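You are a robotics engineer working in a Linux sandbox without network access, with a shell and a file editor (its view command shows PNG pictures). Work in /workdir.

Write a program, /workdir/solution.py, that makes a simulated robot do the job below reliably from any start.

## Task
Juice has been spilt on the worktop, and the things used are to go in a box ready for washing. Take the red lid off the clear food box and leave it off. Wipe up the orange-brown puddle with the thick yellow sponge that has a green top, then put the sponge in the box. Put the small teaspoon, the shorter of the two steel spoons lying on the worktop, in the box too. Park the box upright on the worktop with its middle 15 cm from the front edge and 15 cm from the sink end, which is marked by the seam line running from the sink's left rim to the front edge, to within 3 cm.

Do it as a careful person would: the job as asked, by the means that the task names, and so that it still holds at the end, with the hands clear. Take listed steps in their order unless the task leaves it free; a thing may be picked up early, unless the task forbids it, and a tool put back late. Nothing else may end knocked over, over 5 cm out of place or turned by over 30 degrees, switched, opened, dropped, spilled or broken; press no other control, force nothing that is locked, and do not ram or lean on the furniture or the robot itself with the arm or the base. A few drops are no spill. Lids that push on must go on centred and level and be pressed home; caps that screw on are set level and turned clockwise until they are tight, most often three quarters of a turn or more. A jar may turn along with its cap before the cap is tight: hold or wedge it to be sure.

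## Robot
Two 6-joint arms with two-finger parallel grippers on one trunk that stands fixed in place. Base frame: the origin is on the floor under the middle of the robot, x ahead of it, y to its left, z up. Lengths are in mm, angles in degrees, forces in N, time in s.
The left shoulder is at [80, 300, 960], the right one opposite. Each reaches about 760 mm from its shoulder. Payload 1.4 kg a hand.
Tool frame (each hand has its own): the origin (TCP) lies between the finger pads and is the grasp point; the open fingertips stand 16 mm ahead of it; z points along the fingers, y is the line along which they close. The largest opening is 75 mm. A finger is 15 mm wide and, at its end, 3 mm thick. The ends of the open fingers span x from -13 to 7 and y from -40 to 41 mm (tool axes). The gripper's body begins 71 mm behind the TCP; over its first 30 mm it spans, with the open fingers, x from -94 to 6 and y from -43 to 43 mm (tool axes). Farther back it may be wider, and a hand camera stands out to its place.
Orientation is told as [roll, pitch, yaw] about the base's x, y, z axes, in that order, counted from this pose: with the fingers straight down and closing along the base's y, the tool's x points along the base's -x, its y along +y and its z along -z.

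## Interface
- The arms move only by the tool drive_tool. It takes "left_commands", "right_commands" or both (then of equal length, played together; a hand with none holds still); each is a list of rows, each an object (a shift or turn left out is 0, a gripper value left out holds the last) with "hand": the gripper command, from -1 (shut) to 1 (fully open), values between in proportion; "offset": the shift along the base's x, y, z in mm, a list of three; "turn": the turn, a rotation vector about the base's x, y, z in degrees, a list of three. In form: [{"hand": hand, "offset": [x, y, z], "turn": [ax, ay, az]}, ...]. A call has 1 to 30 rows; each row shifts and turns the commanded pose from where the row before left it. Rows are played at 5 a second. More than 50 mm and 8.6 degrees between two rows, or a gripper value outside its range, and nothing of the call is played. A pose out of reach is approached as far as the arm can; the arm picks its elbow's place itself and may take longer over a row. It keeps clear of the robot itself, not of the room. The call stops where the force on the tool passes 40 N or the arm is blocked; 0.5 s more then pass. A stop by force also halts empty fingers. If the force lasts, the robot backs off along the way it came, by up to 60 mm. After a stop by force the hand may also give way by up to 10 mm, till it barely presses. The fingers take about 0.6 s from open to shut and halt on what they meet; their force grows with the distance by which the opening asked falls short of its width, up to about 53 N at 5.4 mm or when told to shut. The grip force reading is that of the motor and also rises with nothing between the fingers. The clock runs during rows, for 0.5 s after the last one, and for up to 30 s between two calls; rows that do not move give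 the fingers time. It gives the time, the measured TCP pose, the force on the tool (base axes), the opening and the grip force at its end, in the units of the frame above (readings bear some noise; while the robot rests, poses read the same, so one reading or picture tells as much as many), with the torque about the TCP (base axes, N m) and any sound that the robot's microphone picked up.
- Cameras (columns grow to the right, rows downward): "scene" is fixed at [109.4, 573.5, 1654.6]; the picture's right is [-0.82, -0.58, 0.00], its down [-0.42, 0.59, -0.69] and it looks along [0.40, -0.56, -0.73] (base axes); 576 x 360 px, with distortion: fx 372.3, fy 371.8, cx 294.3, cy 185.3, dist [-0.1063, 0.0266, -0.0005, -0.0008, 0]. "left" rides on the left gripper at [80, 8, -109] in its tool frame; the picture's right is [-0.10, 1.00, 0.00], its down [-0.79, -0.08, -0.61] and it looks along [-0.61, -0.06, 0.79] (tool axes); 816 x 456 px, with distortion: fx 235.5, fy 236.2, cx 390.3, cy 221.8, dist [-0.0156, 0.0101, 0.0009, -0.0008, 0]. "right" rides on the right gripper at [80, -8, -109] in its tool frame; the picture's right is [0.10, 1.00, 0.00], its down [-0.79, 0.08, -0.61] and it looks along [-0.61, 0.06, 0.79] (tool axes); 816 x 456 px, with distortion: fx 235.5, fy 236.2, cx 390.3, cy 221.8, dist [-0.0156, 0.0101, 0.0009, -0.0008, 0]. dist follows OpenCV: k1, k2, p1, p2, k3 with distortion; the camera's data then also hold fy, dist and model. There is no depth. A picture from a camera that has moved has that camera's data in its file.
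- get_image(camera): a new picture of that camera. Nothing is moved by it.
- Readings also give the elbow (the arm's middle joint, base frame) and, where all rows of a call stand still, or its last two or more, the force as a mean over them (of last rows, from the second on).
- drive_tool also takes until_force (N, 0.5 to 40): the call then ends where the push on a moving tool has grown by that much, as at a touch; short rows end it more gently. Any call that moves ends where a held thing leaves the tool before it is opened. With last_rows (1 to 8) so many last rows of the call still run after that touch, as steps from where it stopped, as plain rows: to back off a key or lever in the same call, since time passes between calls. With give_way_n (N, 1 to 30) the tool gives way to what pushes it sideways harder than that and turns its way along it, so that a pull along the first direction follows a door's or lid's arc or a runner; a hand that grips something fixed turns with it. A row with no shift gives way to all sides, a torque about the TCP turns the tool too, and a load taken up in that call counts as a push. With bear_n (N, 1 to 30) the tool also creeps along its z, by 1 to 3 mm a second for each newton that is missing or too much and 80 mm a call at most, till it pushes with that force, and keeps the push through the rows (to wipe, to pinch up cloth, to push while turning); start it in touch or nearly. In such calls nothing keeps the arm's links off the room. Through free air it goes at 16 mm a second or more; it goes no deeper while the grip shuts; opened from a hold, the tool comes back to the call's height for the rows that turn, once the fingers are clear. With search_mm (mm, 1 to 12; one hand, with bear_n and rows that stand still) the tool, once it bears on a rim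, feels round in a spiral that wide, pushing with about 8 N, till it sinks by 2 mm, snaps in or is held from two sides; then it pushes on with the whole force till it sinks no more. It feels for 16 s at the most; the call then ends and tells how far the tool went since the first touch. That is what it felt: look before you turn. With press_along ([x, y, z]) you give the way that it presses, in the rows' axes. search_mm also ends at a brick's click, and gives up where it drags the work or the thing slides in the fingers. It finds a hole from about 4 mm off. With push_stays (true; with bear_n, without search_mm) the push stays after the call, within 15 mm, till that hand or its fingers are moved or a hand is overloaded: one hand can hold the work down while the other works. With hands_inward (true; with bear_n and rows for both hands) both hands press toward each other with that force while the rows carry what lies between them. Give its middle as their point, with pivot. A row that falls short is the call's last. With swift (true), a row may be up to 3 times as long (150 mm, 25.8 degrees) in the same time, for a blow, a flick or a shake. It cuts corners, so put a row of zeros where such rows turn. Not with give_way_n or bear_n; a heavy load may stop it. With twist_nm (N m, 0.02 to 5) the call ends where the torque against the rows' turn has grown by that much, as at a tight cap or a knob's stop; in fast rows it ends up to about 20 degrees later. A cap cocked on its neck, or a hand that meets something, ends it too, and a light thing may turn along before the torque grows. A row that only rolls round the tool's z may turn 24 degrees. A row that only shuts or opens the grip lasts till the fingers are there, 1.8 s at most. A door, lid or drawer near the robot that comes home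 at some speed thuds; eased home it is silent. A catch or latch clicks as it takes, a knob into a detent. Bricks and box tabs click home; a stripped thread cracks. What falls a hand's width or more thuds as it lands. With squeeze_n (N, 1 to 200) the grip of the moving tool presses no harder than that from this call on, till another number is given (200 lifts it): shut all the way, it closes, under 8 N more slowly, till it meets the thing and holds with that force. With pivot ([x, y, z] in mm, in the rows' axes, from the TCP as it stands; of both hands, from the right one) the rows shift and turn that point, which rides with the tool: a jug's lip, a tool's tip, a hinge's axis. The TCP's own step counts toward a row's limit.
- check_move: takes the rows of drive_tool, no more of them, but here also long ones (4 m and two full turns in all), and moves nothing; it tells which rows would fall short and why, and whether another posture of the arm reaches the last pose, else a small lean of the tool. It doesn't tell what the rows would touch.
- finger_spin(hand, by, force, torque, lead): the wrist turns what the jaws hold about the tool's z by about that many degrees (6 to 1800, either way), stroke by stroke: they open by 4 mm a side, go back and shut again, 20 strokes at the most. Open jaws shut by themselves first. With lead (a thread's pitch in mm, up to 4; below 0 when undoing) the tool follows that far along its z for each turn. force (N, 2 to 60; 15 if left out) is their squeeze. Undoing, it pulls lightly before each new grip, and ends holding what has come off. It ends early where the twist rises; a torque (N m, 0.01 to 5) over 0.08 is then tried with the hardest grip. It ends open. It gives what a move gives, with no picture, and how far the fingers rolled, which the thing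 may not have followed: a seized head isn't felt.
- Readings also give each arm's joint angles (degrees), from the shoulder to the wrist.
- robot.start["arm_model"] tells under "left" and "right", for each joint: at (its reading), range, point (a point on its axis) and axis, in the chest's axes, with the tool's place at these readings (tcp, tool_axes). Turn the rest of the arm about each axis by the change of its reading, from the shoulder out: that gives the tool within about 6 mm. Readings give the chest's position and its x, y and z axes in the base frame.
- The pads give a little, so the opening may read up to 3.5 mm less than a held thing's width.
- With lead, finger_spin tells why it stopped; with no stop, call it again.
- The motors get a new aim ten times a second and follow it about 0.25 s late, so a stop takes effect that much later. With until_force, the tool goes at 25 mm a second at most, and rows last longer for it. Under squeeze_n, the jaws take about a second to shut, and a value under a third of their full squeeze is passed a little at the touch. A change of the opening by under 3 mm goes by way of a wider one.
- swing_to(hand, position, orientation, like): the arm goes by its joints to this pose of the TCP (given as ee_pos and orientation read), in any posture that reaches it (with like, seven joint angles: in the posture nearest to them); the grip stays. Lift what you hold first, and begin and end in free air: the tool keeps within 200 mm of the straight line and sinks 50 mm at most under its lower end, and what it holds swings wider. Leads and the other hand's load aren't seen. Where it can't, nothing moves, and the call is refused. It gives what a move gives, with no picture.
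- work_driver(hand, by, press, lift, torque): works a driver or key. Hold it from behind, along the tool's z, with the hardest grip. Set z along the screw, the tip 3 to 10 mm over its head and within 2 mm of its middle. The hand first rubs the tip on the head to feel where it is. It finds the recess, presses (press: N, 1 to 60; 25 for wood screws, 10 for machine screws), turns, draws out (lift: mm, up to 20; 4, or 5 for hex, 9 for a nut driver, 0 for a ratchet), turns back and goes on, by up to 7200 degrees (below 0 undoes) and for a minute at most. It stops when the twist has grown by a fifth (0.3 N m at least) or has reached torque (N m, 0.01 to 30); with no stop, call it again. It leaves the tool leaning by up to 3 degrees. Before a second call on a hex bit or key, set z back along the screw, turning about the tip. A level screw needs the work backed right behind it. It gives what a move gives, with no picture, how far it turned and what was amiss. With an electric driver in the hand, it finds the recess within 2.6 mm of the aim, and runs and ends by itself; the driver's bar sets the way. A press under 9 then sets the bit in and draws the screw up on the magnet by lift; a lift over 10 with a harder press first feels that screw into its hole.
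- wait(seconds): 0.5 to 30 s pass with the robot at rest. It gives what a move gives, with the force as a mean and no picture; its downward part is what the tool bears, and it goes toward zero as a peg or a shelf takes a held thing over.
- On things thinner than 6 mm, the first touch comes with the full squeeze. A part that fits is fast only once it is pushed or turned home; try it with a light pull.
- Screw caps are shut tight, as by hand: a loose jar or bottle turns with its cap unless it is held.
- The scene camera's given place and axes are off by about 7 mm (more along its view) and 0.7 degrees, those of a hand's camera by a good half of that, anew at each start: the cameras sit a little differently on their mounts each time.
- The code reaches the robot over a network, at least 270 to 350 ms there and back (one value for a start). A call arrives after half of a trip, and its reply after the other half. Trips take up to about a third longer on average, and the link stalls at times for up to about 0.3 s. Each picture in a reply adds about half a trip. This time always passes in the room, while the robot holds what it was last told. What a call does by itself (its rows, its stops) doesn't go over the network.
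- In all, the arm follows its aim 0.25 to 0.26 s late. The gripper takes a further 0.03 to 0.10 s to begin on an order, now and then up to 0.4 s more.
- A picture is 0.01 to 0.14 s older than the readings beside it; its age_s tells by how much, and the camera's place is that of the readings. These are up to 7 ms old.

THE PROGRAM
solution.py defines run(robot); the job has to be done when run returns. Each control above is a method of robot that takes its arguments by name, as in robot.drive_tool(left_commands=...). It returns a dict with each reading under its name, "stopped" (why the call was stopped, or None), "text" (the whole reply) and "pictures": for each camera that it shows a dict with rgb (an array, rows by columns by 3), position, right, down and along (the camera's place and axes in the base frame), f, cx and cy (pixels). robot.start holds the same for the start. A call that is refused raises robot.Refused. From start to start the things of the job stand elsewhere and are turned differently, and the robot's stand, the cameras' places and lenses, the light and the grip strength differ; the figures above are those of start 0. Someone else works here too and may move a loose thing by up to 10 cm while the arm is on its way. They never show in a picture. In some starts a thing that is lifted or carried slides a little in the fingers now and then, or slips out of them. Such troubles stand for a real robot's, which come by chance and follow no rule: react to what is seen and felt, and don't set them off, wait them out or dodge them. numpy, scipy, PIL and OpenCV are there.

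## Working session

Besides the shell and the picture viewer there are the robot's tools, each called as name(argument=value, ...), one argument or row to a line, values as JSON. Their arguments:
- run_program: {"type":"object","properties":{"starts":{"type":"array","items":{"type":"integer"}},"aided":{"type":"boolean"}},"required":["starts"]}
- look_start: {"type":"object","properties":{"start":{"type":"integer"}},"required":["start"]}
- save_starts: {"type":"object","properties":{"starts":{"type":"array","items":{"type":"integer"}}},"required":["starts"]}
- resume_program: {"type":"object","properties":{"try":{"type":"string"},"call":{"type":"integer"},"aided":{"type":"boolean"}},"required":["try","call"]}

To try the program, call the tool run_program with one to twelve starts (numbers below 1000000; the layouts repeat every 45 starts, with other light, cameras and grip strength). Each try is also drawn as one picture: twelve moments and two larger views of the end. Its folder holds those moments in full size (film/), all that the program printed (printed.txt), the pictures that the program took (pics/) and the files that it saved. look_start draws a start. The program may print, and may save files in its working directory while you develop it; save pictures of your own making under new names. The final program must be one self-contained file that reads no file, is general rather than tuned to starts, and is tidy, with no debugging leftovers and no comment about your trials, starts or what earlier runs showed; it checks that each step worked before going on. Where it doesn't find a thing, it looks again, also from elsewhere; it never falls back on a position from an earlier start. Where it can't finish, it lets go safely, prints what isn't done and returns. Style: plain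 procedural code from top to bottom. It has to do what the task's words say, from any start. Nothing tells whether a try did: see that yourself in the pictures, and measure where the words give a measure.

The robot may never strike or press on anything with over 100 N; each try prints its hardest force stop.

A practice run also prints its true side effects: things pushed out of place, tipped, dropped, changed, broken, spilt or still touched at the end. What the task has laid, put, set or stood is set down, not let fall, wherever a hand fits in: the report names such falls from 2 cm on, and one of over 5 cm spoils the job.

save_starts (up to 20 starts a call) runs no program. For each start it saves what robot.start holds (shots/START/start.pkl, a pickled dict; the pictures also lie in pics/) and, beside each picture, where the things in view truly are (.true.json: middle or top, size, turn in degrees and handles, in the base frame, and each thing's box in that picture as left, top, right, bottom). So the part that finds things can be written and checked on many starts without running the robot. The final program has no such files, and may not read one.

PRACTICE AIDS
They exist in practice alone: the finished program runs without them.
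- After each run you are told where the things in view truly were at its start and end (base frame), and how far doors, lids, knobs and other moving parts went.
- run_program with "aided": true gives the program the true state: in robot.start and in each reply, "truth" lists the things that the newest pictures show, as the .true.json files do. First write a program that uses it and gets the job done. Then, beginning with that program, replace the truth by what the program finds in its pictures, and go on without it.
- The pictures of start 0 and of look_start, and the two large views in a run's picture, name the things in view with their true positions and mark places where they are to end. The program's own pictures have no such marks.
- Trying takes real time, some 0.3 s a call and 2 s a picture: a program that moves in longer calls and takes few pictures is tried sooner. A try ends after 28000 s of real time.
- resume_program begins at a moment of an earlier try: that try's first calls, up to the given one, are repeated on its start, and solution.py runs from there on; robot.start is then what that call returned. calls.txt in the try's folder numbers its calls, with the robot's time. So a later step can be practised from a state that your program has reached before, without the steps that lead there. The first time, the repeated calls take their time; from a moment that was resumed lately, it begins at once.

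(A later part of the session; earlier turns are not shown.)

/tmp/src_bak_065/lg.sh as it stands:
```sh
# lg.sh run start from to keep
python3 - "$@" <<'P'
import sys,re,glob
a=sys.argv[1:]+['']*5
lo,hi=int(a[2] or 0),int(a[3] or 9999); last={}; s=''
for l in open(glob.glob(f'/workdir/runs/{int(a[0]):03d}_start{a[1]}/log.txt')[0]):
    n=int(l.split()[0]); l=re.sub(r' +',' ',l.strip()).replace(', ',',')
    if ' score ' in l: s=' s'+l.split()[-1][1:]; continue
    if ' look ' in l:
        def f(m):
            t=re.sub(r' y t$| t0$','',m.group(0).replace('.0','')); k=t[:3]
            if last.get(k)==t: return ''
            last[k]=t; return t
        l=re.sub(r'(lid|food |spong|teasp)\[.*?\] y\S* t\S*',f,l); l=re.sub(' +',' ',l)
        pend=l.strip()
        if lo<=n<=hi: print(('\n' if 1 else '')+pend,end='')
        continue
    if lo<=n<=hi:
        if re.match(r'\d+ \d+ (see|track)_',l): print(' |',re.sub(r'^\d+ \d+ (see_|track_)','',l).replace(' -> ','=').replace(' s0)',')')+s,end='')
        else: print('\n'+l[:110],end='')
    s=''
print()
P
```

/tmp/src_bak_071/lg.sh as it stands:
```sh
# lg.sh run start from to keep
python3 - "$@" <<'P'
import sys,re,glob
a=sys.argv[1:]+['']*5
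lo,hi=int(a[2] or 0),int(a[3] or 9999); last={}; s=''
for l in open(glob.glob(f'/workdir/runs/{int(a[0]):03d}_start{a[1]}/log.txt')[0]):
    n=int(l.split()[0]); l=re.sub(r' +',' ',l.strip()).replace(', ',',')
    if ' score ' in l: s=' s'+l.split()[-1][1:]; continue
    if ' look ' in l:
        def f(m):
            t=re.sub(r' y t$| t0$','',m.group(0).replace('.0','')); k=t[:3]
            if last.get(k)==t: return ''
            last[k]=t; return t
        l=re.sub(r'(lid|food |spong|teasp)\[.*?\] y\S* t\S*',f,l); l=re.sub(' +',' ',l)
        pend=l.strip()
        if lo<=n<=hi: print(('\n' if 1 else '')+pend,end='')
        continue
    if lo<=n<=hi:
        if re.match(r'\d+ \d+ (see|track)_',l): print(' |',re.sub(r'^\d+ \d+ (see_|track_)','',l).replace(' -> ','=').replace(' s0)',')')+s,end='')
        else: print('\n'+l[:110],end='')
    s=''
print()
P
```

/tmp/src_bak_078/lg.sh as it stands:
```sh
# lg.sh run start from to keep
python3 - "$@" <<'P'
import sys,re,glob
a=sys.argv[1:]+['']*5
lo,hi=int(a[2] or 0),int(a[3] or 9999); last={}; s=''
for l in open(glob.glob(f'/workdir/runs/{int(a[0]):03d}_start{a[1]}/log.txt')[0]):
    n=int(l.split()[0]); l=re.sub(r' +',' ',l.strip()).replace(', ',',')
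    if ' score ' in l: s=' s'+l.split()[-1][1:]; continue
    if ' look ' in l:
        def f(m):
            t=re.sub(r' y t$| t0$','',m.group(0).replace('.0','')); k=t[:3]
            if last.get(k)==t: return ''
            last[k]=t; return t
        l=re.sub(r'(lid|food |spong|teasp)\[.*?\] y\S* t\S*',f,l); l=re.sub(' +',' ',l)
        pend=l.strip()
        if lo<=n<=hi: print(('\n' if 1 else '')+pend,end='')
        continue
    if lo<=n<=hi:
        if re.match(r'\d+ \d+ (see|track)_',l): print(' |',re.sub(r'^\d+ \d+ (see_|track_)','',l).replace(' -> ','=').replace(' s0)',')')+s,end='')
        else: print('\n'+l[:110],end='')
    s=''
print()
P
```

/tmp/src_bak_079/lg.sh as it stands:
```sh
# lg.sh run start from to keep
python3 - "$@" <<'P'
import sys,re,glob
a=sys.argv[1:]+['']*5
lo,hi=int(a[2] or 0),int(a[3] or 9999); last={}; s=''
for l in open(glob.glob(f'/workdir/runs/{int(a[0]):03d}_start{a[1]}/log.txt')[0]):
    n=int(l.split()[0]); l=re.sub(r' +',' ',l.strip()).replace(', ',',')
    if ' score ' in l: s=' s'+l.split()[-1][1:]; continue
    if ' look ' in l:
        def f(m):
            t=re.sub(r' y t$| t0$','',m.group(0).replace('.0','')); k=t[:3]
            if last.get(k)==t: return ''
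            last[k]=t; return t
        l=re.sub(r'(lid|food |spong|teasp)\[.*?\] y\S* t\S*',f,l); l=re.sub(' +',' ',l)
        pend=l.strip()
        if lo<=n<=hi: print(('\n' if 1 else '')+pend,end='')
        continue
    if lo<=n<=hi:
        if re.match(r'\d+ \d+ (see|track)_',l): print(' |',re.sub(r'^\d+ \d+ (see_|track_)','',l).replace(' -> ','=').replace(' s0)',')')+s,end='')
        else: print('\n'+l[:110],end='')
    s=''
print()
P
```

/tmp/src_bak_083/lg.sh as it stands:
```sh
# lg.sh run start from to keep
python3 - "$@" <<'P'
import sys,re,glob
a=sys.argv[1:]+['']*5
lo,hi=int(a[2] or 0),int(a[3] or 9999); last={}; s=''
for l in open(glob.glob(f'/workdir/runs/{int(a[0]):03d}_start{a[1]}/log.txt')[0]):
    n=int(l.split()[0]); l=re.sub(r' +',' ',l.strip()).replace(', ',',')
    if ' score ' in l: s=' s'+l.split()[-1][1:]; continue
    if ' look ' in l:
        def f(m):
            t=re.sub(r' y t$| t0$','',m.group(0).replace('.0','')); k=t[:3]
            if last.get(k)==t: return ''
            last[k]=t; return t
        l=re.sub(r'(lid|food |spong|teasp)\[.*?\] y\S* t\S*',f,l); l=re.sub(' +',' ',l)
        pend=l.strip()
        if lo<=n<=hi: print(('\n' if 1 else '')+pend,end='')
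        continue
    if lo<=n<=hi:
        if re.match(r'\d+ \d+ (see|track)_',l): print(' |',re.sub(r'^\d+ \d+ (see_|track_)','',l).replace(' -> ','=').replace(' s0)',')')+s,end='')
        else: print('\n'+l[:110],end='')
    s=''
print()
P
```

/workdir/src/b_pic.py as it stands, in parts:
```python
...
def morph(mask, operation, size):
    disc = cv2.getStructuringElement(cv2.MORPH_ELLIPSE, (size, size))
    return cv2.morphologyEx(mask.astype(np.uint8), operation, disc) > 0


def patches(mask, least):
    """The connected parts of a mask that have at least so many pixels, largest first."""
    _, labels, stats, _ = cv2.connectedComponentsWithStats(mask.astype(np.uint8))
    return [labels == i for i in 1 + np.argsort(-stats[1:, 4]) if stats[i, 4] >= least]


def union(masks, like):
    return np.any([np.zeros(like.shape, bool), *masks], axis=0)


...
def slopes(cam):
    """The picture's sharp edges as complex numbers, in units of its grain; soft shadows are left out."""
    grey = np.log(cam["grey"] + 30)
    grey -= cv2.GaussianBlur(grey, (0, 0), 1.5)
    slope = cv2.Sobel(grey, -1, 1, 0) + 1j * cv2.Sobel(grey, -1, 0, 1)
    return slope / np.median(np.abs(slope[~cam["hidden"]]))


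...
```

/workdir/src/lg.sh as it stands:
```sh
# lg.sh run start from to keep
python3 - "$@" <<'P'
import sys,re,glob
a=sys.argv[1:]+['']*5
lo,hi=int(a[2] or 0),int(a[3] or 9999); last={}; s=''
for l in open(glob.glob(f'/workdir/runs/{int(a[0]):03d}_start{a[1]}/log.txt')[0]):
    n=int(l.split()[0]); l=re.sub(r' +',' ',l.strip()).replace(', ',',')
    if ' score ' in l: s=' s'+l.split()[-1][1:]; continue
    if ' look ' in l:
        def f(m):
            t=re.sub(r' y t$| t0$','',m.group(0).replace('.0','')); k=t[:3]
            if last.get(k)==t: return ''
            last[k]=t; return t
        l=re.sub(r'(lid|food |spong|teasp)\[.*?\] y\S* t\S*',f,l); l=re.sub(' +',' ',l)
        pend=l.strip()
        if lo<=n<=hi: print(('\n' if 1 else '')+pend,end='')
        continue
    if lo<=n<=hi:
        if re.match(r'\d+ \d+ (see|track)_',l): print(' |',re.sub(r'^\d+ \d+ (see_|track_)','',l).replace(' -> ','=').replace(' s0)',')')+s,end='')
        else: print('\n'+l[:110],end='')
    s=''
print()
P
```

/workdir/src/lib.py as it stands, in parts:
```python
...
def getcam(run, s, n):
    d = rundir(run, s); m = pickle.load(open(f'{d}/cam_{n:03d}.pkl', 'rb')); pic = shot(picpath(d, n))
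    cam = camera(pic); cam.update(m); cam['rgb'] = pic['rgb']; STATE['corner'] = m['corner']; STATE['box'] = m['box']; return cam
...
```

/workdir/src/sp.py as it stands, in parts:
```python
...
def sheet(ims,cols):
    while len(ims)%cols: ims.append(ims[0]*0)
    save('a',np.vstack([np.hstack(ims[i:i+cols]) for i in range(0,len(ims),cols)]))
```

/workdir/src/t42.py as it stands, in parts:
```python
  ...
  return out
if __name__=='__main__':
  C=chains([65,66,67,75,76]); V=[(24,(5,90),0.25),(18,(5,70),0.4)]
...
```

```bash
cd /workdir/src; cat c_see.py
```

```text
# ---------------------------------------------------------------- finding things

LID = np.vstack([ring(171, 98, 30, -9.5), ring(171, 98, 30, 4), ring(166, 93, 27, 8.5),
                 ring(172, 44, 1, -18), ring(172, 44, 1, 3)])
SPONGE = np.vstack([ring(90, 60, 6, -15.5), ring(90, 60, 6, 15.5)])
SPONGE_TOP = np.vstack([ring(90, 60, 6, 7), ring(90, 60, 6, 15.5)])
SPONGE_FOAM = np.vstack([ring(90, 60, 6, -15.5), ring(90, 60, 6, 7)])
BOX = np.vstack([ring(162, 90, 30, 30), ring(138, 70, 18, -30)])


def within_reach(p):
    return min(apart(p, BASE[side]) for side in BASE) < 850


def see_marks(cam):
    """Where the seam by the sink meets the worktop's front edge."""
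    xs, ys = np.arange(200.0, 600), np.arange(-560.0, 260)
    grey = np.ma.masked_invalid(sample(cam, np.log(cam["grey"] + 10), overhead(xs, ys)))
    rise = (grey[4:] - grey[:-4])[:, ys > -250]
    steps = np.ma.median(rise, axis=1).filled(0) * (rise.count(1) > 200)
    first = steps.argmax()
    if steps[first] < 0.12:
        return None
    near = range(first, min(first + 25, len(steps)))
    edge = 2 + max(i for i in near if steps[i] >= 0.3 * steps[first] and steps[i] == steps[i:i + 3].max())
    if edge + 8 >= len(xs):
        return None
    strip = grey[edge + 8:edge + 85]
    dip = np.ma.minimum(strip[:, :-8], strip[:, 8:]) - strip[:, 4:-4]
    depth = np.ma.median(dip, axis=0).filled(0) * (dip.count(0) > 35)
    seam = depth.argmax() + 4
    sink = sample(cam, glitter(cam), overhead(xs[edge] + np.arange(90.0, 135), ys[seam] + np.arange(-70.0, 0)))
    if depth.max() < 0.015 or np.nan_to_num(sink).max(0).mean() < 0.6:
        return None
    return np.array([xs[edge] - 6, ys[seam], TOP])


def see_juice(cam, centre, reach, least):
    """The points of each patch of juice of at least so many square mm round a place, largest first."""
    grid = around(centre, reach, 1.5)
    red, yellow, bright = (sample(cam, cam[name], grid) for name in ("red", "yellow", "bright"))
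    juice = (yellow > 0.19) & (red > 0.4 * yellow) & (red < 1.1 * yellow) & (bright > 135)
    return [grid[patch] for patch in patches(juice & (grid[..., 0] > STATE["corner"][0] + 10), least / 2.25)]


def see_puddle(cam):
    """The middle of the puddle and its points, if it lies wholly in view."""
    for points in see_juice(cam, STATE["corner"] + [200, 300, 0], 290, 1500)[:1]:
        grid = around(points.mean(0), 0.55 * np.ptp(points, axis=0).max(), 3)
        if np.isnan(sample(cam, cam["grey"], grid)).mean() < 0.03:
            return points.mean(0), points
    return None


def lid_patches(cam):
    red = (cam["red"] > 0.22) & (cam["yellow"] < 0.42 * cam["red"]) & (cam["bright"] > 60)
    return patches(red & ~cam["hidden"], 50)


def track_lid(cam, place, give=(60, 60, 20, 0.7, 0.7, 30)):
    return best_of([fit_shape(cam, lid_patches(cam), LID, place, give)], 0.6)


def askew(lid):
    """Whether the lid lies well off the box's middle."""
    return apart(lid[0], STATE["box"][0]) > 32


def track_askew_lid(cam, place):
    lid = track_lid(cam, place, (60, 60, 20, 6, 6, 30))
    return lid if lid and askew(lid) else None


def track_lid_edge(cam, place):
    """Seen square from the side, the lid hardly shows how it is turned."""
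    return track_lid(cam, place, (60, 60, 20, 3, 3, 2))


def track_tipped_lid(cam, place):
    """From beneath the box, only a strip of the lid shows."""
    return best_of([fit_shape(cam, lid_patches(cam), LID, place, (20, 20, 15, 2, 2, 4), 0.08)], 0.6)


def see_lid(cam):
    """The red lid: on the box, on the worktop, or leaning."""
    parts, fits = lid_patches(cam), []
    for patch in parts[:2]:
        for z, lean, sway, count in ((59, 0, 2, 4), (13, 0, 2, 4), (42, 28, 15, 8)):
            seed = on_plane(cam, middle_pixel(patch), TOP + z)
            if within_reach(seed) and not best_of(fits, 0.85):
                places = [(seed, turn(UP, 45 * k) @ turn([0, 1, 0], lean)) for k in range(count)]
                fits += [fit_shape(cam, parts, LID, place, (60, 60, 8, sway, sway, 30)) for place in places]
    place = best_of(fits, 0.7)
    if not in_view(cam, LID, place):
        return None
    return place if place[1][0, 0] > 0 else (place[0], place[1] * [-1, -1, 1])


def sponge_colours(cam):
    green = (cam["red"] < -0.13) & (cam["yellow"] > -0.13) & ~cam["hidden"]
    return green, (cam["yellow"] > 0.36) & (cam["red"] < 0.36 * cam["yellow"]) & ~green & ~cam["hidden"]


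def fit_sponge(cam, parts, place, give):
    """Fit the sponge's outline, and score how well its green and yellow layers match; z points to the green one."""
    score, (centre, axes) = fit_shape(cam, parts, SPONGE, place, give)
    green, yellow = sponge_colours(cam)
    fits = []
    for axes in (axes, axes * [1, -1, -1]):
        top, foam = (silhouette(cam, layer @ axes.T + centre) & ~cam["hidden"] for layer in (SPONGE_TOP, SPONGE_FOAM))
        top, foam = (top, foam & ~top) if (cam["t"] - centre) @ axes[:, 2] > 7 else (top & ~foam, foam)
        match = min((top & green).sum() / (top.sum() + 1), (foam & yellow).sum() / (foam.sum() + 1))
        fits.append((score * match ** 0.5, (centre, axes)))
    return max(fits, key=lambda fit: fit[0])


def sponge_patches(cam):
    """Green and yellow patches, without the thin streaks that they cast on the sink's rim."""
    green, yellow = sponge_colours(cam)
    parts = patches(morph(green | yellow, cv2.MORPH_CLOSE, 5), 40)
    cores = [morph(patch, cv2.MORPH_OPEN, 1 + 2 * int(patch.sum() ** 0.5 / 15)) for patch in parts]
    return patches(union(cores, green), 40)


def track_sponge(cam, place):
    """In deep shadow the foam doesn't look yellow, so the green layer is also fitted alone."""
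    give = (40, 40, 10, 3, 3, 30)
    top = fit_shape(cam, patches(sponge_colours(cam)[0], 40), SPONGE_TOP, place, give)
    place = best_of([fit_sponge(cam, sponge_patches(cam), place, give), top], 0.5)
    return place and upright(place)


def see_sponge(cam):
    """The yellow and green sponge: lying flat, or else on a side, on an end or leaning."""
    (green, yellow), parts, fits = sponge_colours(cam), sponge_patches(cam), []
    postures = ((16, np.eye(3), 0.7, 180), (30, turn([1, 0, 0], 90), 0.7, 180),
                (45, turn([0, 1, 0], 90), 0.7, 180), (40, turn([0, 1, 0], 60), 30, 360))
    for patch in [patch for patch in parts if min(green[patch].mean(), yellow[patch].mean()) > 0.04][:3]:
        for z, posture, sway, sector in postures:
            seed = on_plane(cam, middle_pixel(patch), TOP + z)
            if within_reach(seed) and not best_of(fits, 0.85):
                places = [(seed, turn(UP, yaw) @ posture) for yaw in range(0, sector, 45)]
                fits += [fit_sponge(cam, parts, place, (40, 40, 8, sway, sway, 30)) for place in places]
    place = best_of(fits, 0.6)
    return place if in_view(cam, SPONGE, place) else None


def sits_level(cam):
    """Whether the sponge in the camera's hand has its green layer squarely over the yellow one."""
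    green, yellow = sponge_colours(cam)
    for foam in patches(yellow, 1500)[:1]:
        for top in patches(green & morph(foam, cv2.MORPH_DILATE, 61), 300)[:1]:
            across, along = middle_pixel(top) - middle_pixel(foam)
            return abs(across) < 0.45 * along
    return False


def box_score(cam, yellow, place, poses, slack):
    """The clear box shows as an outline inside which the worktop looks less yellow."""
    points, normals = (np.vstack(parts) for parts in zip(rim(162, 90, 30, 27), rim(138, 70, 18, -28)))
    outside, inside = (sample(cam, yellow, placed(points + way * slack * normals, poses)) for way in (2.2, -2.2))
    return np.nan_to_num(np.tanh((outside - inside) / 0.04)).mean(1) - ((poses[:, 2] - place[0][2]) / 70) ** 2


def fit_box(cam, place, reach, swing):
    yellow = np.where(coloured(cam), np.nan, cam["yellow"])
    return sweep(cam, box_score, yellow, place, (reach, reach, 16, swing), (8, 8, 8, 6))


def track_box(cam, place):
    return best_of([fit_box(cam, place, 24, 12)], 0.16)


def see_box(cam):
    centre, axes = STATE["box"]
    return best_of([fit_box(cam, (np.r_[centre[:2], TOP + 33], axes), 120, 90)], 0.2)


def see_load(cam, box):
    """The square mm of the sponge's top that show in the box, and the length in mm over which steel covers it."""
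    inside = overhead(np.arange(-70.0, 71), np.arange(-34.0, 35), 6) @ box[1].T + box[0]
    green = sample(cam, sponge_colours(cam)[0], inside) > 0.5
    top = np.zeros(green.shape, np.uint8)
    if green.any():
        cv2.fillConvexPoly(top, cv2.convexHull(np.argwhere(green)[:, ::-1].astype(np.int32)), 1)
    covered = union(patches(morph(top, cv2.MORPH_ERODE, 5) & ~green, 12), green)
    return green.sum(), covered.any(1).sum()


def spoon_outline():
    """Points round the teaspoon, whose x axis points to its bowl, counted from the worktop under its middle."""
    x, angle = np.linspace(-68, 22, 16), np.radians(np.linspace(-165, 165, 20))
    side = np.c_[x, np.interp(x, [-40, 22], [4.6, 2.3]), np.interp(x, [-55, -30, 0, 15, 25], [2.5, 5.5, 11, 12, 11])]
    bowl = np.c_[47 + 23 * np.cos(angle), 14.5 * np.sin(angle), np.full(20, 10)]
    return np.vstack([side * [1, -1, 1], bowl, side[::-1], [[-70, y, 2.5] for y in (3, 0, -3)]])


def spoon_score(cam, model, place, poses, slack):
    """How well a spoon's outline runs along the picture's sharp edges."""
    outline, grain = model
    points, blur = placed(outline, poses), 0.5 * slack * cam["K"][0, 0] / np.linalg.norm(cam["t"] - place[0])
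    way = np.gradient((project(cam, points) @ [1, 1j]).reshape(len(poses), -1), axis=1) ** 2
    real, imag = (sample(cam, cv2.GaussianBlur(part, (0, 0), blur), points) for part in (grain.real, grain.imag))
    edges = np.nan_to_num(-(real * way.real + imag * way.imag) / (np.abs(way) + 1e-9), nan=0.15)
    return edges.mean(1) - ((poses[:, 2] - TOP - 4) / 80) ** 2


def fit_spoon(cam, place, size=(1, 1, 1)):
    slope = slopes(cam)
    grain = slope ** 2 / (np.abs(slope) ** 2 + 10) * ~morph(cam["hidden"], cv2.MORPH_DILATE, 5)
    return sweep(cam, spoon_score, (spoon_outline() * size, grain), place, (27, 27, 24, 12), (3, 3, 6, 3))


def confirm_teaspoon(cam, place):
    """The teaspoon's place, if its outline fits here clearly better than that of the longer spoon."""
    if not in_view(cam, spoon_outline(), place):
        return None
    score, (centre, axes) = fit_spoon(cam, place)
    longer = max(fit_spoon(cam, (centre + x * axes[:, 0], axes), (1.3, 1.24, 1))[0] for x in (-21, 21))
    return (centre, axes) if score > max(0.27, longer + 0.045) else None


def track_spoon(cam, place):
    return best_of([fit_spoon(cam, place)], 0.22)


def track_covered_spoon(cam, place):
    """Shut fingers right over the teaspoon may hide its bowl; then the last sighting stands."""
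    return track_spoon(cam, place) or place


def spoon_at(cam, detail, bowl):
    """How much like a spoon with its bowl here the picture looks; with that spoon's place and its length."""
    axis = np.c_[np.arange(-200.0, 80, 2), np.zeros(140), np.interp(np.arange(-200, 80, 2), [-100, -40], [2.5, 10])]
    handle, halo = axis[48:80:3], np.array([42 * heading(angle) for angle in range(-140, 141, 20)])
    poses = np.array([[bowl[0] + x, bowl[1] + y, TOP, yaw]
                      for yaw in range(0, 360, 2) for x in (-3, 3) for y in (-3, 3)])
    parts = (handle[:5], handle[5:], handle + [0, 20, 0], handle - [0, 20, 0], halo)
    end, neck, left, right, halo = (np.nan_to_num(sample(cam, detail, placed(part, poses)), nan=0.4).mean(1)
                                    for part in parts)
    scores = np.minimum(end, neck) - (left + right + halo) / 2
    best = poses[[scores.argmax()]]
    lines = np.vstack([placed(axis + [0, y, 0], best) for y in (-3, 0, 3)])
    plain = np.flatnonzero(np.nan_to_num(sample(cam, detail, lines), nan=1).max(0) < 0.45)
    tail, tip = lines[1, [max(plain[plain < 52], default=0), min(plain[plain > 100], default=-1)]]
    length = apart(tail, tip) * (1 - 6 / max(apart(*project(cam, [tail, tip])), 7))
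    sides = np.vstack([placed(handle + [0, y, 0], best) for y in (-20, 20)])
    step = np.ptp(np.nan_to_num(sample(cam, np.log(cam["grey"] + 30) + cam["red"], sides), nan=5.2).mean(1))
    return scores.max() - 1.5 * step, (np.r_[(tail + tip)[:2] / 2, TOP], turn(UP, best[0, 3])), length


def see_spoon(cam):
    """Try each glittering spot of the worktop as the bowl of a spoon that has the teaspoon's length."""
    grid = overhead(STATE["corner"][0] + np.arange(10, 520, 2), STATE["corner"][1] + np.arange(80, 770, 2), TOP + 8)
    centre, axes = track_box(cam, STATE["box"]) or STATE["box"]
    detail = np.tanh(np.maximum(cv2.GaussianBlur(np.abs(slopes(cam)), (0, 0), 1.0) - 1.2, 0) / 1.5)
    detail *= ~morph(silhouette(cam, BOX @ axes.T + centre), cv2.MORPH_DILATE, 7)
    spots = cv2.GaussianBlur(np.nan_to_num(sample(cam, detail, grid)), (0, 0), 5)
    steep = cam["t"][2] - TOP > 0.4 * np.linalg.norm(grid - cam["t"], axis=2)
    bowls = grid[(spots == cv2.dilate(spots, np.ones((15, 15)))) & (spots > 0.65) & steep]
    spoons = sorted((spoon_at(cam, detail, bowl) for bowl in bowls), key=lambda spoon: -spoon[0])
    likely = [place for score, place, length in spoons if score > 0.55 and 112 < length < 170]
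    return next(filter(None, (confirm_teaspoon(cam, place) for place in likely[:3])), None)


def held_extent(cams, tip):
    """How many degrees from the fingertips a held thing reaches; its edges stay put in two pictures."""
    first, second = (slopes(cam) for cam in cams)
    steady = (np.minimum(np.abs(first), np.abs(second)) > 3.5) & (np.abs(np.sin(np.angle(first * second.conj()))) < 0.4)
    steady &= ~morph(cams[0]["hidden"] | cams[1]["hidden"], cv2.MORPH_DILATE, 7)
    pixel, extent = project(cams[1], tip)[0], 0.0
    steady[int(pixel[1]):] = False
    for patch in patches(morph(union(patches(steady, 12), steady), cv2.MORPH_DILATE, 21), 1):
        angles = np.degrees(np.arccos(rays(cams[1], np.argwhere(patch & steady)[:, ::-1]) @ rays(cams[1], pixel)[0]))
        extent = max(extent, angles.max() * (angles.min() < 15))
    return extent


def see_room_for_lid(cam):
    """The clearest place for the lid and the hand that lays it, well to the left of the work."""
    (x0, y0, _), step = STATE["corner"], 5.0
    grid = overhead(x0 + np.arange(-100, 400, step), y0 + np.arange(400, 1150, step))
    taken = ~(sample(cam, np.maximum(glitter(cam), coloured(cam)), grid) < 0.6) & (grid[..., 0] > x0 + 12)
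    room = step * cv2.distanceTransform((~morph(taken, cv2.MORPH_OPEN, 2)).astype(np.uint8), cv2.DIST_L2, 3)
    needed = np.vstack([rim(171, 98, 30, 0)[0], rim(110, 40, 10, 0)[0], [[-70, -65, 0]]])
    poses = np.array([[x0 + x, y0 + y, TOP + 13, 0] for x in range(115, 220, 10) for y in range(700, 1000, 5)])
    cells = ((placed(needed, poses) - grid[0, 0])[..., :2] / step).T
    scores = np.minimum(map_coordinates(room, cells, order=1).min(0), 22) - 0.01 * (poses[:, 1] - y0 - 700)
    fits = [(score, (p[:3], np.eye(3))) for score, p in zip(scores, poses)]
    return best_of([fit for fit in fits if reachable("left", *holding(fit[1], LID_LAY, (-40, -25, 0)))], 12)


def find(name, side, see, spot, width=75):
    """Look for a thing at a spot, then from elsewhere and all round it, also by the other cameras."""
    views = [((0, 0), 210, 0), ((0, 0), 260, -25), ((0, 0), 260, 25), ((-110, 0), 210, 0), ((90, 0), 210, 0),
             ((0, 120), 210, 0), ((0, -120), 210, 0), ((-100, 120), 240, 0), ((-100, -120), 240, 0)]
    hint = None
    for number, (shift, height, swing) in enumerate(views):
        cam = peer(side, spot[:2] + shift, height, swing, width)
        found = see(cam)
        if found is None and hint and name == "teaspoon":
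            found = confirm_teaspoon(cam, hint)
        if found is not None:
            return found
        if number in (1, 4) and name in ("lid", "sponge", "teaspoon"):
            hint = next(filter(None, (see(look(other)) for other in ("scene", *BASE) if other != side)), hint)
            spot = hint[0] if hint else spot
    raise RuntimeError("the " + name + " was not found")
```

```bash
cd /workdir/src; sh lg.sh 084 2003 195 262 | cut -c1-200; grep -n "def lift_spoon" -A95 d_job.py; cat sp.py; cat z_dbg.py
```

```text
198 318 grip left 75 -> 75.0 f0.0 at [615,264,953]
201 323 look left [527,280,1058] teasp[599,274,907] y47 t13 | box=([447,55,929] y17) s.19
201 323 confirm_teaspoon -> ([612,272,895] y47 s0) | spoon=([612,272,895] y47)
201 323 spoon_hold -> ([-5,0,18] y175 s43)
204 328 look left [583,246,981] | spoon=([600,275,901] y48) s.51
207 331 look left [592,265,949] | spoon=([598,275,902] y48) s.46
210 339 grip left 0 -> 5.5 f22.6 at [593,272,915]
213 343 look left [593,272,1028] teasp[598,277,1021] y43 t6
215 345 look left [579,224,1057] teasp[584,230,1051] y43 t8
215 345 held_extent -> 45.79
217 351 grip left 30 -> 30.2 f0.0 at [590,275,915]
218 352 grip left 75 -> 74.5 f0.0 at [590,278,920]
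221 356 look left [499,278,1072] teasp[598,276,907] y42 | box=([450,54,928] y18) s.20
221 356 confirm_teaspoon -> ([602,277,901] y41 s0) | spoon=([602,277,901] y41)
221 356 spoon_hold -> ([-5,0,18] y-180 s43)
224 361 look left [571,252,986] | spoon=([602,280,896] y42) s.55
227 364 look left [595,273,942] | spoon=([599,278,899] y42) s.48
231 374 grip left 0 -> 5.2 f22.3 at [594,275,915]
234 377 look left [593,276,1020] teasp[597,279,1013] y42 t3
236 379 look left [576,226,1052] teasp[580,230,1045] y42 t4
236 379 held_extent -> 46.89
238 385 grip left 30 -> 30.2 f0.0 at [592,274,919]
239 386 grip left 75 -> 74.8 f0.1 at [593,274,919]
242 390 look left [524,280,1053] teasp[596,275,907] y41 | box=([452,53,928] y18) s.20
242 390 confirm_teaspoon -> ([599,276,900] y41 s0) | spoon=([599,276,900] y41)
242 390 spoon_hold -> ([-5,0,18] y-180 s38)
245 396 look left [573,254,989] | spoon=([602,282,895] y41) s.56
247 398 look left [592,274,940] | spoon=([597,279,899] y41) s.52
251 408 grip left 0 -> 5.2 f23.3 at [591,276,916]
254 411 look left [592,274,1023] teasp[595,277,1014] y42 t5
256 413 look left [572,227,1052] teasp[577,230,1043] y41 t10
256 413 held_extent -> 33.32
258 419 grip left 30 -> 30.2 f0.1 at [589,273,920]
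259 421 grip left 75 -> 75.0 f0.1 at [589,273,920]
262 424 look left [520,278,1061] teasp[592,273,907] y40 | box=([445,60,932] y21) s.20
262 424 confirm_teaspoon -> ([590,275,909] y37 s0) | spoon=([590,275,909] y37)
262 424 spoon_hold -> ([-5,0,18] y180 s38)
497:def lift_spoon(p, axes):
498-    """Lift the teaspoon, and lay it down again if it hangs by an end; gives whether it is well held."""
499-    back, cams = -axes[:, 2] * [1, 1, 0] / np.hypot(*axes[:2, 2]), []
500-    trace("left", [(p + 40 * UP, axes)])
501-    for shift in (110 * UP, 135 * UP + 45 * back + 25 * np.cross(UP, back)):
502-        if not has_spoon():
503-            return False
504-        move("left", *eased("left", p + shift, axes), 25)
505-        cams.append(look("left"))
506-    if has_spoon() and held_extent(cams, pose("left")[0] + 15 * pose("left")[1][:, 2]) > 30:
507-        trace("left", [(p + 15 * UP, axes), (p + 2 * UP, axes)], 12)
508-        release("left", 30)
509-    return has_spoon()
510-
511-
512-def take_spoon(spot):
513-    """Pick the teaspoon up; gives how far beyond its middle it is held, and the hand's tilt when it lies level."""
514-    for attempt in range(8):
515-        release("left", 75)
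516-        spoon = find("teaspoon", "left", see_spoon, spot)
517-        spot, hold = spoon[0], spoon_hold(spoon)
518-        if hold is None:
519-            out = heading(bearing("left", spot))
520-            shift = -out * np.clip(apart(spot, BASE["left"]) - 545, 55, 140)
521-            lengthwise, crosswise, _ = out @ spoon[1]
522-            touch = (out * (12 + 12 * abs(crosswise)) - 5 * np.cross(UP, out)) @ spoon[1] + [5 - 35 * lengthwise, 0, 2]
523-            drag("left", spoon, track_covered_spoon, touch, 60, shift, 0)
524-            spot = spot + shift
525-            continue
526-        back = hold[1][:, 2] * [1, 1, 0]
527-        spoon = close_in("left", spoon, track_spoon, hold, (70 * UP - 50 * back, 28 * UP - 10 * back), 50)
528-        if spoon is None or not touch_down(spoon, hold):
529-            continue
530-        p, axes = STATE["held"]["left"] = pose("left")
531-        grip("left", 0, 20)
532-        if lift_spoon(p, axes):
533-            return hold[0][0] * np.sign(hold[1][0, 2]), slant(axes)
534-    raise RuntimeError("the teaspoon could not be picked up")
535-
536-
537-def dipped(grasp, angle, x, z):
538-    """The hold that has the teaspoon's near end at x and z in the box, and its far end raised."""
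539-    return np.array([x, 0, z]) + turn([0, 1, 0], -angle) @ [62 + grasp[0], 0, 5], hand_axes(0, grasp[1] + angle)
540-
541-
542-def load_spoon():
543-    """Dip the teaspoon's near end into the box and draw it against the wall, so that the far end clears the rim."""
544-    spot = STATE["corner"] + [290, 490, 0]
545-    for attempt in range(5):
546-        if not has_spoon():
547-            grasp = take_spoon(spot)
548-        inside = dipped(grasp, 18, -48, 17)
549-        box = close_in("left", find_box("left", None), track_box, inside, ((-75, 0, 60), (-60, 0, 35)), None)
550-        if box and has_spoon():
551-            move("left", *holding(box, dipped(grasp, 18, -48, 45)), 20, 2)
552-            stages = ((18, -48, 17), (18, -66, 15), (18, -88, 15), (6, -87, 16))
553-            trace("left", [holding(box, dipped(grasp, *stage)) for stage in stages], 6)
554-            release("left", 16)
555-            back_off("left", 60 * UP)
556-        if not has_spoon():
557-            box = find_box("left")
558-            if see_load(look("left"), box)[1] > 45:
559-                return
560-    raise RuntimeError("the teaspoon did not go into the box")
561-
562-
563-# ---------------------------------------------------------------- the job
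564-
565-def wake_up(robot):
566-    """Learn how the hands' cameras sit, and lift the hands above the worktop."""
567-    STATE.update(robot=robot, reply=robot.start)
568-    STATE["twist"]["scene"] = np.eye(3)
569-    for side in BASE:
570-        STATE["twist"][side], STATE["aim"][side] = np.eye(3), joints(side)
571-        cam, (p, axes) = camera(robot.start["pictures"][side]), read_pose(side)
572-        STATE["lens"][side], STATE["mount"][side] = (cam["t"] - p) @ axes, mount_error(cam, p, axes)
573-    for side in BASE:
574-        p, axes = pose(side)
575-        if p[2] < CLEAR - 30:
576-            move(side, np.r_[p[:2], CLEAR - 10], turn(np.cross(UP, heading(joints(side)[0])), -10) @ axes)
577-
578-
579-def let_go():
580-    """Set down whatever is still held, and take the hands clear."""
581-    for side in list(STATE["held"]):
582-        put_back(side, min(75, opening(side) + 40))
583-    for side in BASE:
584-        rest(side)
585-
586-
587-def run(robot):
588-    to_do = ["take the lid off", "wipe up the puddle", "put the sponge in the box", "put the teaspoon in the box",
589-             "park the box"]
590-    try:
591-        wake_up(robot)
592-        STATE["corner"] = find("seam", "right", see_marks, np.array([400.0, -230.0]))
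exec(open('lib.py').read())
def spoon_cases(runs):
    out=[]
    for r in runs:
        for d in sorted(glob.glob(f'/workdir/runs/{r:03d}_start*')):
            s=int(d.split('start')[-1]); on=False
            for l in open(d+'/log.txt'):
                m=re.match(r'\s*(\d+).*(see|track)_spoon -> (None|\(\[(.*?)\] y(\S+))',l)
                if m: out.append((r,s,int(m[1]),m[2],None if m[3]=='None' else (np.array(eval(m[4]),float),turn(UP,float(m[5])))))
    return out
def crop(cam,c,k=3,w=110,h=80,marks=()):
    u,v=project(cam,c)[0]; im=cv2.resize(cam['rgb'],None,fx=k,fy=k,interpolation=cv2.INTER_CUBIC)
    for pts,col in marks:
        for p in project(cam,pts): cv2.circle(im,tuple(int(round((x+.5)*k-.5)) for x in p),1,col,-1)
    return cv2.getRectSubPix(im,(2*w*k,2*h*k),(float(np.clip(u,0,800)*k),float(np.clip(v,0,450)*k)))[::-1,::-1].copy()
def sheet(ims,cols):
    while len(ims)%cols: ims.append(ims[0]*0)
    save('a',np.vstack([np.hstack(ims[i:i+cols]) for i in range(0,len(ims),cols)]))


import pickle, os, copy, time
np.set_printoptions(precision=1, suppress=True, linewidth=220)
_N = [0, 0]
def _fmt(v):
    if isinstance(v, dict): return 'cam' if 'K' in v else str(list(v))
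    if callable(v): return v.__name__
    if isinstance(v, tuple) and len(v) == 2 and getattr(v[1], 'shape', 0) == (3, 3):
        return '(%s y%.0f s%.0f)' % (np.round(v[0]).astype(int).tolist(), yaw_of(v[1]), slant(v[1]))
    if isinstance(v, np.ndarray): return str(np.round(v, 0).astype(int).tolist()) if v.size <= 4 else 'arr%s' % (v.shape,)
    if isinstance(v, (tuple, list)): return '[' + ','.join(_fmt(x) for x in v[:4]) + ']'
    if isinstance(v, float): return '%.2f' % v
    return str(v)
def _log(text):
    with open('log.txt', 'a') as f: f.write('%3d %5.0f %s%s\n' % (_N[0], STATE['reply']['time'] if 'reply' in STATE else 0, '  ' * _N[1], text))
def _wrap(name, enter):
    f = globals()[name]
    def g(*a, **k):
        if enter:
            _log('> %s(%s)' % (name, ', '.join(_fmt(x) for x in a))); _N[1] += 1
            pickle.dump(({k: v for k, v in STATE.items() if k not in ('robot', 'reply')}, [x for x in a if not callable(x)]), open('st_%03d_%s.pkl' % (_N[0], name), 'wb'))
        try: r = f(*a, **k)
        finally: _N[1] -= enter
        if name == 'fit_box' and k == {} and a[2] not in (8,) and not STATE.get('dbgfit'): return r
        if name == 'fit_box': STATE['dbgfit'] = a[2] == 8
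        if not enter or r is not None: _log('%s -> %s' % (name, _fmt(r)))
        return r
    g.__name__ = name; globals()[name] = g
for _n in 'take_lid_off draw_lid_aside pinch_lid pop_lid slide_shut_box peel_lid shift_lid lay_lid_aside put_box slide_box park_box take_sponge topple_sponge drag wipe wipe_puddle load_sponge take_spoon load_spoon let_go'.split():
    if _n in globals(): _wrap(_n, 1)
for _n in 'see_marks see_puddle see_juice see_lid track_lid track_tipped_lid see_sponge track_sponge see_box track_box fit_box see_spoon track_spoon see_room_for_lid see_load spoon_hold sits_level held_extent confirm_teaspoon'.split():
    if _n in globals(): _wrap(_n, 0)
_best_of, _play, _look, _grip, _camera = best_of, play, look, grip, camera
def best_of(fits, least):
    fits = list(fits)
    if fits and least not in (0.9, 0.85, 0): _log('      score %.2f' % max(f[0] for f in fits))
    return _best_of(fits, least)
def play(rows, **options):
    aim = {s: STATE['aim'][s].copy() for s in rows}; ok = _play(rows, **options)
    with open('joints.txt', 'a') as f:
        for s in rows: f.write('%d %s rows %d aim %s q %s read %s p %s F %s\n' % (_N[0], s, len(rows[s]), aim[s], joints(s), np.array(STATE['reply'][s + '_joint angles']), _fmt(pose(s)[0]), _fmt(np.array(STATE['reply'][s + '_force']))))
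    for l in STATE['reply']['text'].split('\n'):
        if l.startswith(('heard', 'stopped')): _log('!! %s %s' % (list(rows), l[:170]))
    return ok
def grip(side, width, squeeze=200):
    r = _grip(side, width, squeeze); _log('grip %s %s -> %.1f f%.1f at %s' % (side, width, r, STATE['reply'][side + '_gripper_force'], _fmt(pose(side)[0]))); return r
def look(name):
    n0 = _N[0]; cam = _look(name); cam['n'] = _N[0] - n0
    if cam['n'] > 1: _log('swinging %d' % cam['n'])
    T = {t['name']: t for t in _LAST[0].get('truth', [])}
    pickle.dump(dict(pic=_PICS[0], R=cam['R'], t=cam['t'], name=name, truth=T, corner=STATE.get('corner'), box=STATE.get('box')), open('cam_%03d.pkl' % _N[0], 'wb'))
    _log('look %s %s  %s' % (name, _fmt(pose(name)[0]) if name != 'scene' else '', ' '.join('%s%s y%s t%s' % (n[:5], [int(x) for x in T[n]['centre']], T[n].get('yaw', ''), T[n].get('tilt', '')) for n in ('lid', 'food box', 'sponge', 'teaspoon') if n in T)))
    return cam
_LAST = [None]; _PICS = [0]
class _Counted:
    def __init__(self, robot): self.r = robot; self.start = robot.start; self.Refused = robot.Refused
    def __getattr__(self, name):
        def call(**k):
            _N[0] += 1; _PICS[0] += name == 'get_image'; _LAST[0] = getattr(self.r, name)(**k); return _LAST[0]
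        return call
_run = run
def run(robot):
    _run(_Counted(robot))
def restore(robot, path):
    state, args = pickle.load(open(path, 'rb')); STATE.update(state); STATE.update(robot=_Counted(robot), reply=robot.start); _N[0] = int(os.path.basename(path).split('_')[1]); return args
```

```bash
cd /workdir/src; cat lib.py | head -40; cat > t60.py <<'E'
exec(open('sp.py').read())
def cases(run):
    out=[]
    for d in sorted(glob.glob(f'/workdir/runs/{run:03d}_start*')):
        s=int(d.split('start')[-1]); L=open(d+'/log.txt').read().split('\n')
        for i,l in enumerate(L):
            if 'held_extent' in l:
                ns=[int(x.split()[0]) for x in L[i-3:i] if 'look left' in x][-2:]
                out.append((run,s,ns,float(l.split('->')[1])))
    return out
if __name__=='__main__':
    ims=[]
    for r,s,ns,e in [c for c in cases(84) if c[3]>30][::2][:8]:
        cams=[getcam(r,s,n) for n in ns]
        first, second = (slopes(cam) for cam in cams)
        steady = (np.minimum(np.abs(first), np.abs(second)) > 3.5) & (np.abs(np.sin(np.angle(first * second.conj()))) < 0.4)
        steady &= ~morph(cams[0]["hidden"] | cams[1]["hidden"], cv2.MORPH_DILATE, 7)
        im=cams[1]['rgb'].copy(); im[union(patches(steady,12),steady)]=(255,0,255)
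        im=im[:400,130:690].copy()
        cv2.putText(im,f'{s} {e:.0f}',(5,20),0,0.7,(255,0,0),2)
        ims.append(im)
    sheet(ims,3)
E
python3 t60.py
```

```text
import pickle, json, glob, sys, time
for _f in 'a_arm b_pic c_see d_job'.split(): exec(compile(open(f'/workdir/src/{_f}.py').read(), _f + '.py', 'exec'))
exec(open('/workdir/dev/common.py').read())
np.set_printoptions(precision=1, suppress=True, linewidth=200)
for _s in (*BASE, 'scene'): STATE['twist'][_s] = np.eye(3)
def rundir(run, s): return sorted(glob.glob(f'/workdir/runs/{int(run):03d}_start{s}'))[-1]
def picpath(d, n):
    cams = sorted(glob.glob(f'{d}/cam_*.pkl')); pics = [p for p in sorted(glob.glob(f'{d}/pics/*.png')) if '/000_' not in p]
    m = pickle.load(open(f'{d}/cam_{n:03d}.pkl', 'rb'))
    if 'pic' in m: return pics[m['pic'] - 1 + len(pics) - pickle.load(open(cams[-1], 'rb'))['pic']]
    return pics[len(pics) - len(cams) + cams.index(f'{d}/cam_{n:03d}.pkl')]
def getcam(run, s, n):
    d = rundir(run, s); m = pickle.load(open(f'{d}/cam_{n:03d}.pkl', 'rb')); pic = shot(picpath(d, n))
    cam = camera(pic); cam.update(m); cam['rgb'] = pic['rgb']; STATE['corner'] = m['corner']; STATE['box'] = m['box']; return cam
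def draw(im, cam, pts, colour=(255, 0, 255), k=1):
    for p in project(cam, pts): cv2.circle(im, tuple(int(round(x * k)) for x in p), 1, colour, -1)
```

View /workdir/v/a.png

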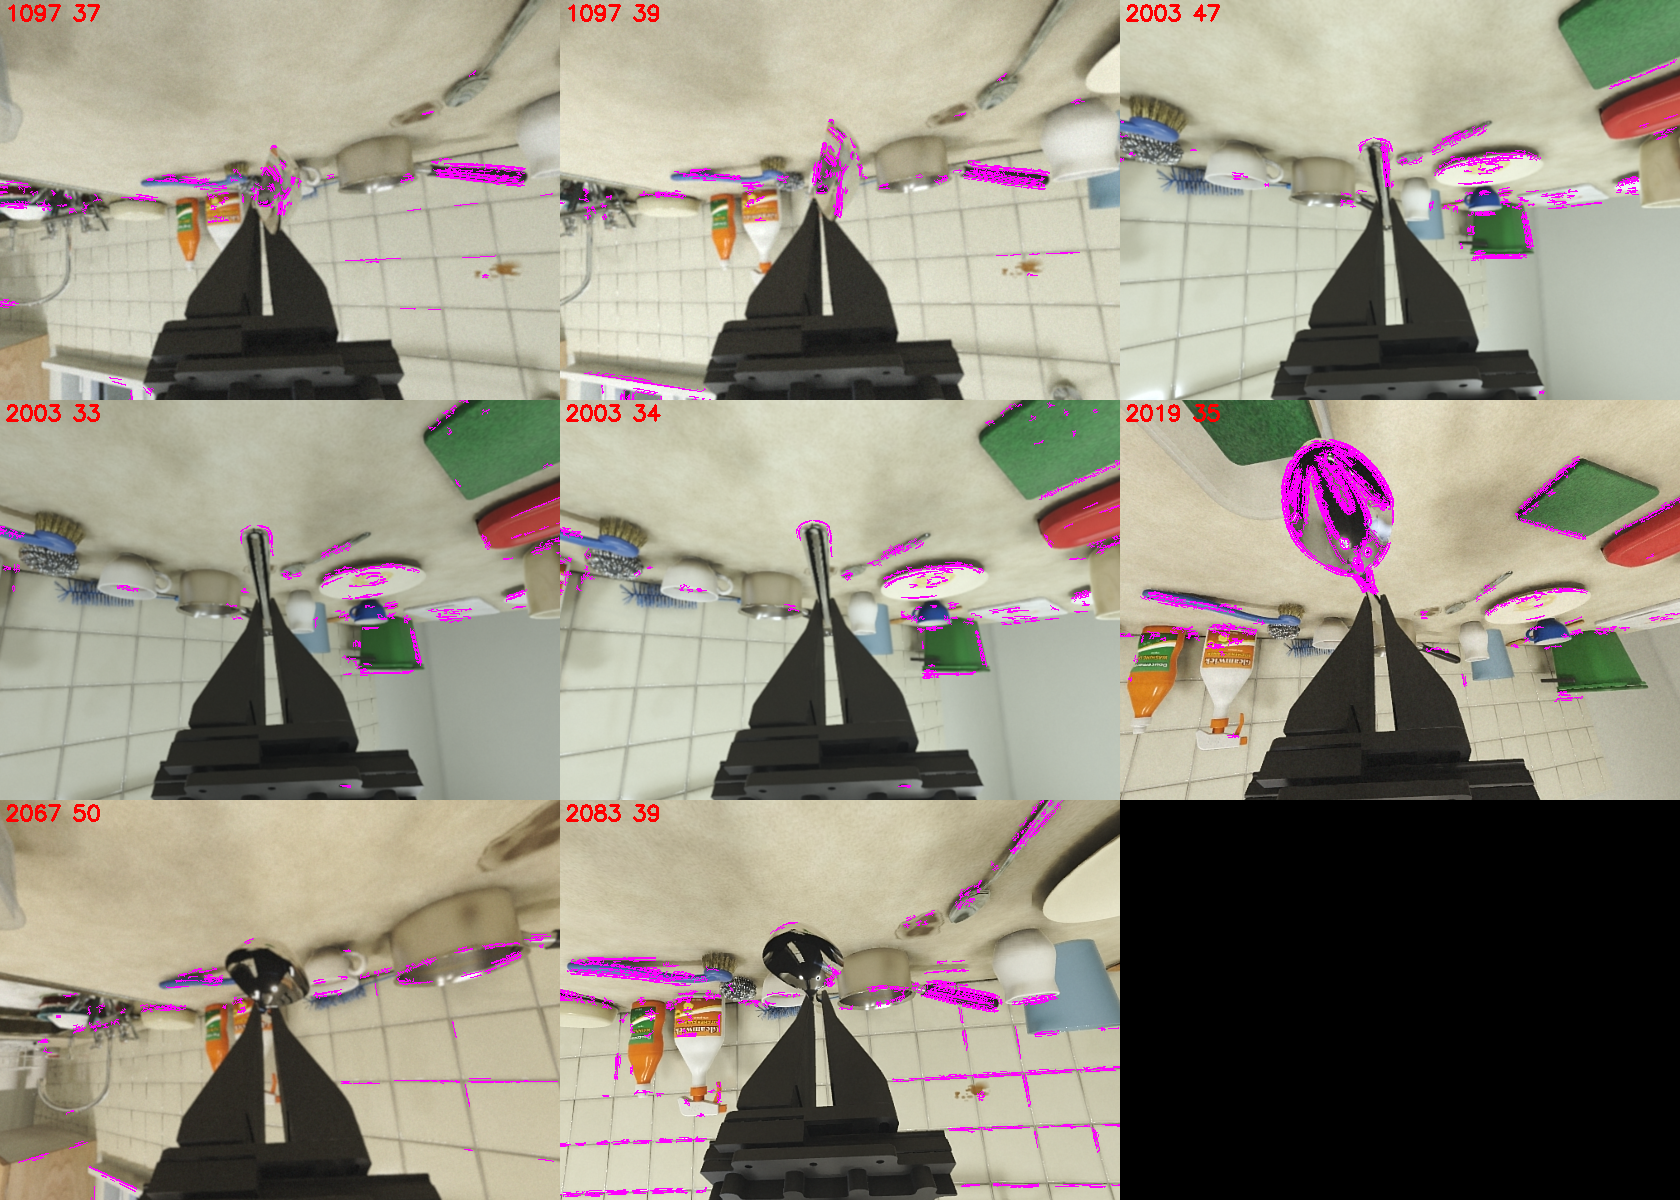

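```bash
cd /workdir/src; grep -l held_extent t*.py; ls -t t*.py | head -8; cat $(grep -l held_extent t5*.py | tail -1); sh lg.sh 084 2019 185 240 | cut -c1-160
```

```text
t52.py
t60.py
t60.py
t52.py
t51.py
t50.py
t49.py
t48.py
t47.py
t46.py
exec(open('raw.py').read())
M=np.array([[-0.10,1,0],[-.79,-.08,-.61],[-.61,-.06,.79]]).T
def setpose(cam):
    axes=cam['R']@np.linalg.inv(M); p=cam['t']-axes@[80,8,-109]
    globals()['pose']=lambda side:(p,axes)
a=[];b=[]
for r in (76,78,79,82):
  for d in sorted(glob.glob(f'/workdir/runs/{r:03d}_start*')):
    s=int(d.split('start')[-1]); L=open(d+'/log.txt').read().split('\n')
    for i,l in enumerate(L):
        if 'take_spoon -> [' in l:
            ns=[int(x.split()[0]) for x in L[i:] if ' look left' in x][:2]
            cams=[getcam(r,s,n) for n in ns]; setpose(cams[1]); a.append((int(held_extent(cams,pose(0)[0]+15*pose(0)[1][:,2])),s))
        if 'see_load ->' in l:
            bx=next(x for x in L[i::-1] if 'see_box -> (' in x); m=re.search(r'\((\[.*?\]) y(\S+)',bx)
            cam=getcam(r,s,int(l.split()[0])); b.append((int(see_load(cam,(np.array(eval(m[1]),float),turn(UP,float(m[2]))))[1]),cam['name'][0],s))
print(sorted(a)); print([x[0] for x in sorted(b) if x[1]=='r']); print([(x[0],x[2]) for x in sorted(b) if x[1]=='l'])
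P={int(p.split('/')[-1][:3]):p for p in rawpics(83,1081)}
cams=[rawcam(P[n]) for n in (294,296)]; setpose(cams[1]); print('1081',held_extent(cams,pose(0)[0]+15*pose(0)[1][:,2]))
STATE['corner']=np.array([335,-270,TOP]); STATE['box']=np.array([445,60,930.]),turn(UP,20)
for n in ():
    cam=rawcam(P[n]); t=time.time(); bx=see_box(cam); print(n,bx and (bx[0],yaw_of(bx[1])),bx and see_load(cam,bx),time.time()-t)

185 319 look left [473,237,992] | spoon=([502,240,900] y-130) s.46
188 323 look left [499,242,946] | spoon=([506,240,892] y-131) s.39
192 333 grip left 0 -> 6.1 f25.1 at [515,246,919]
195 336 look left [509,244,1026] teasp[493,237,1013] y-153 t17
197 338 look left [477,203,1055] teasp[461,198,1042] y-154 t16
197 338 held_extent -> 35.40
199 344 grip left 30 -> 30.1 f0.0 at [507,245,923]
200 346 grip left 75 -> 74.6 f0.0 at [506,244,922]
203 349 look left [467,250,1039] food [442,122,930] y24 spong[449,125,920] teasp[490,236,907] y-154 t18 | box=([440,126,937] y23) s.41
203 349 confirm_teaspoon -> ([492,236,902] y-155 s0) | spoon=([492,236,902] y-155)
203 349 spoon_hold -> ([-5,0,18] y-5 s33)
206 354 look left [470,229,995] | spoon=([491,234,906] y-156) s.36
209 358 look left [489,235,951] | spoon=([493,237,904] y-156) s.36
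212 366 grip left 0 -> 5.8 f20.2 at [496,241,920]
215 370 look left [498,241,1030] teasp[491,237,1017] y-157 t19
217 372 look left [465,202,1062] teasp[458,202,1048] y-157 t19
217 372 held_extent -> 29.29
217 372 take_spoon -> [5.00,32.95]
219 375 look left [447,120,1035] teasp[439,127,1024] y158 t21 | box=([440,119,936] y24) s.42
221 381 look left [384,96,1038] teasp[383,99,1023] y-154 t27 | box=([429,118,938] y31) s.28
223 383 look left [390,96,1015] teasp[390,97,1001] y-146 t28 | box=([433,113,935] y22) s.33
226 392 grip left 16 -> 15.7 f0.0 at [414,104,962]
229 396 look left [431,124,1031] food [411,107,930] y20 spong[420,110,920] teasp[410,104,941] y-154 t15 | box=([412,106,935] y21) s.47
230 396 look left [431,124,1031] | load=[4849,88]
230 396 > park_box()
233 408 look right [359,47,1057] | box=([402,110,944] y20) s.53
233 408 > slide_box(right,([402,110,944] y20 s0),([485,-69,930] y10 s0))
235 414 look right [383,61,1054] | box=([403,113,941] y19) s.53
238 418 look right [409,72,1004] | box=([406,111,943] y20) s.52
```

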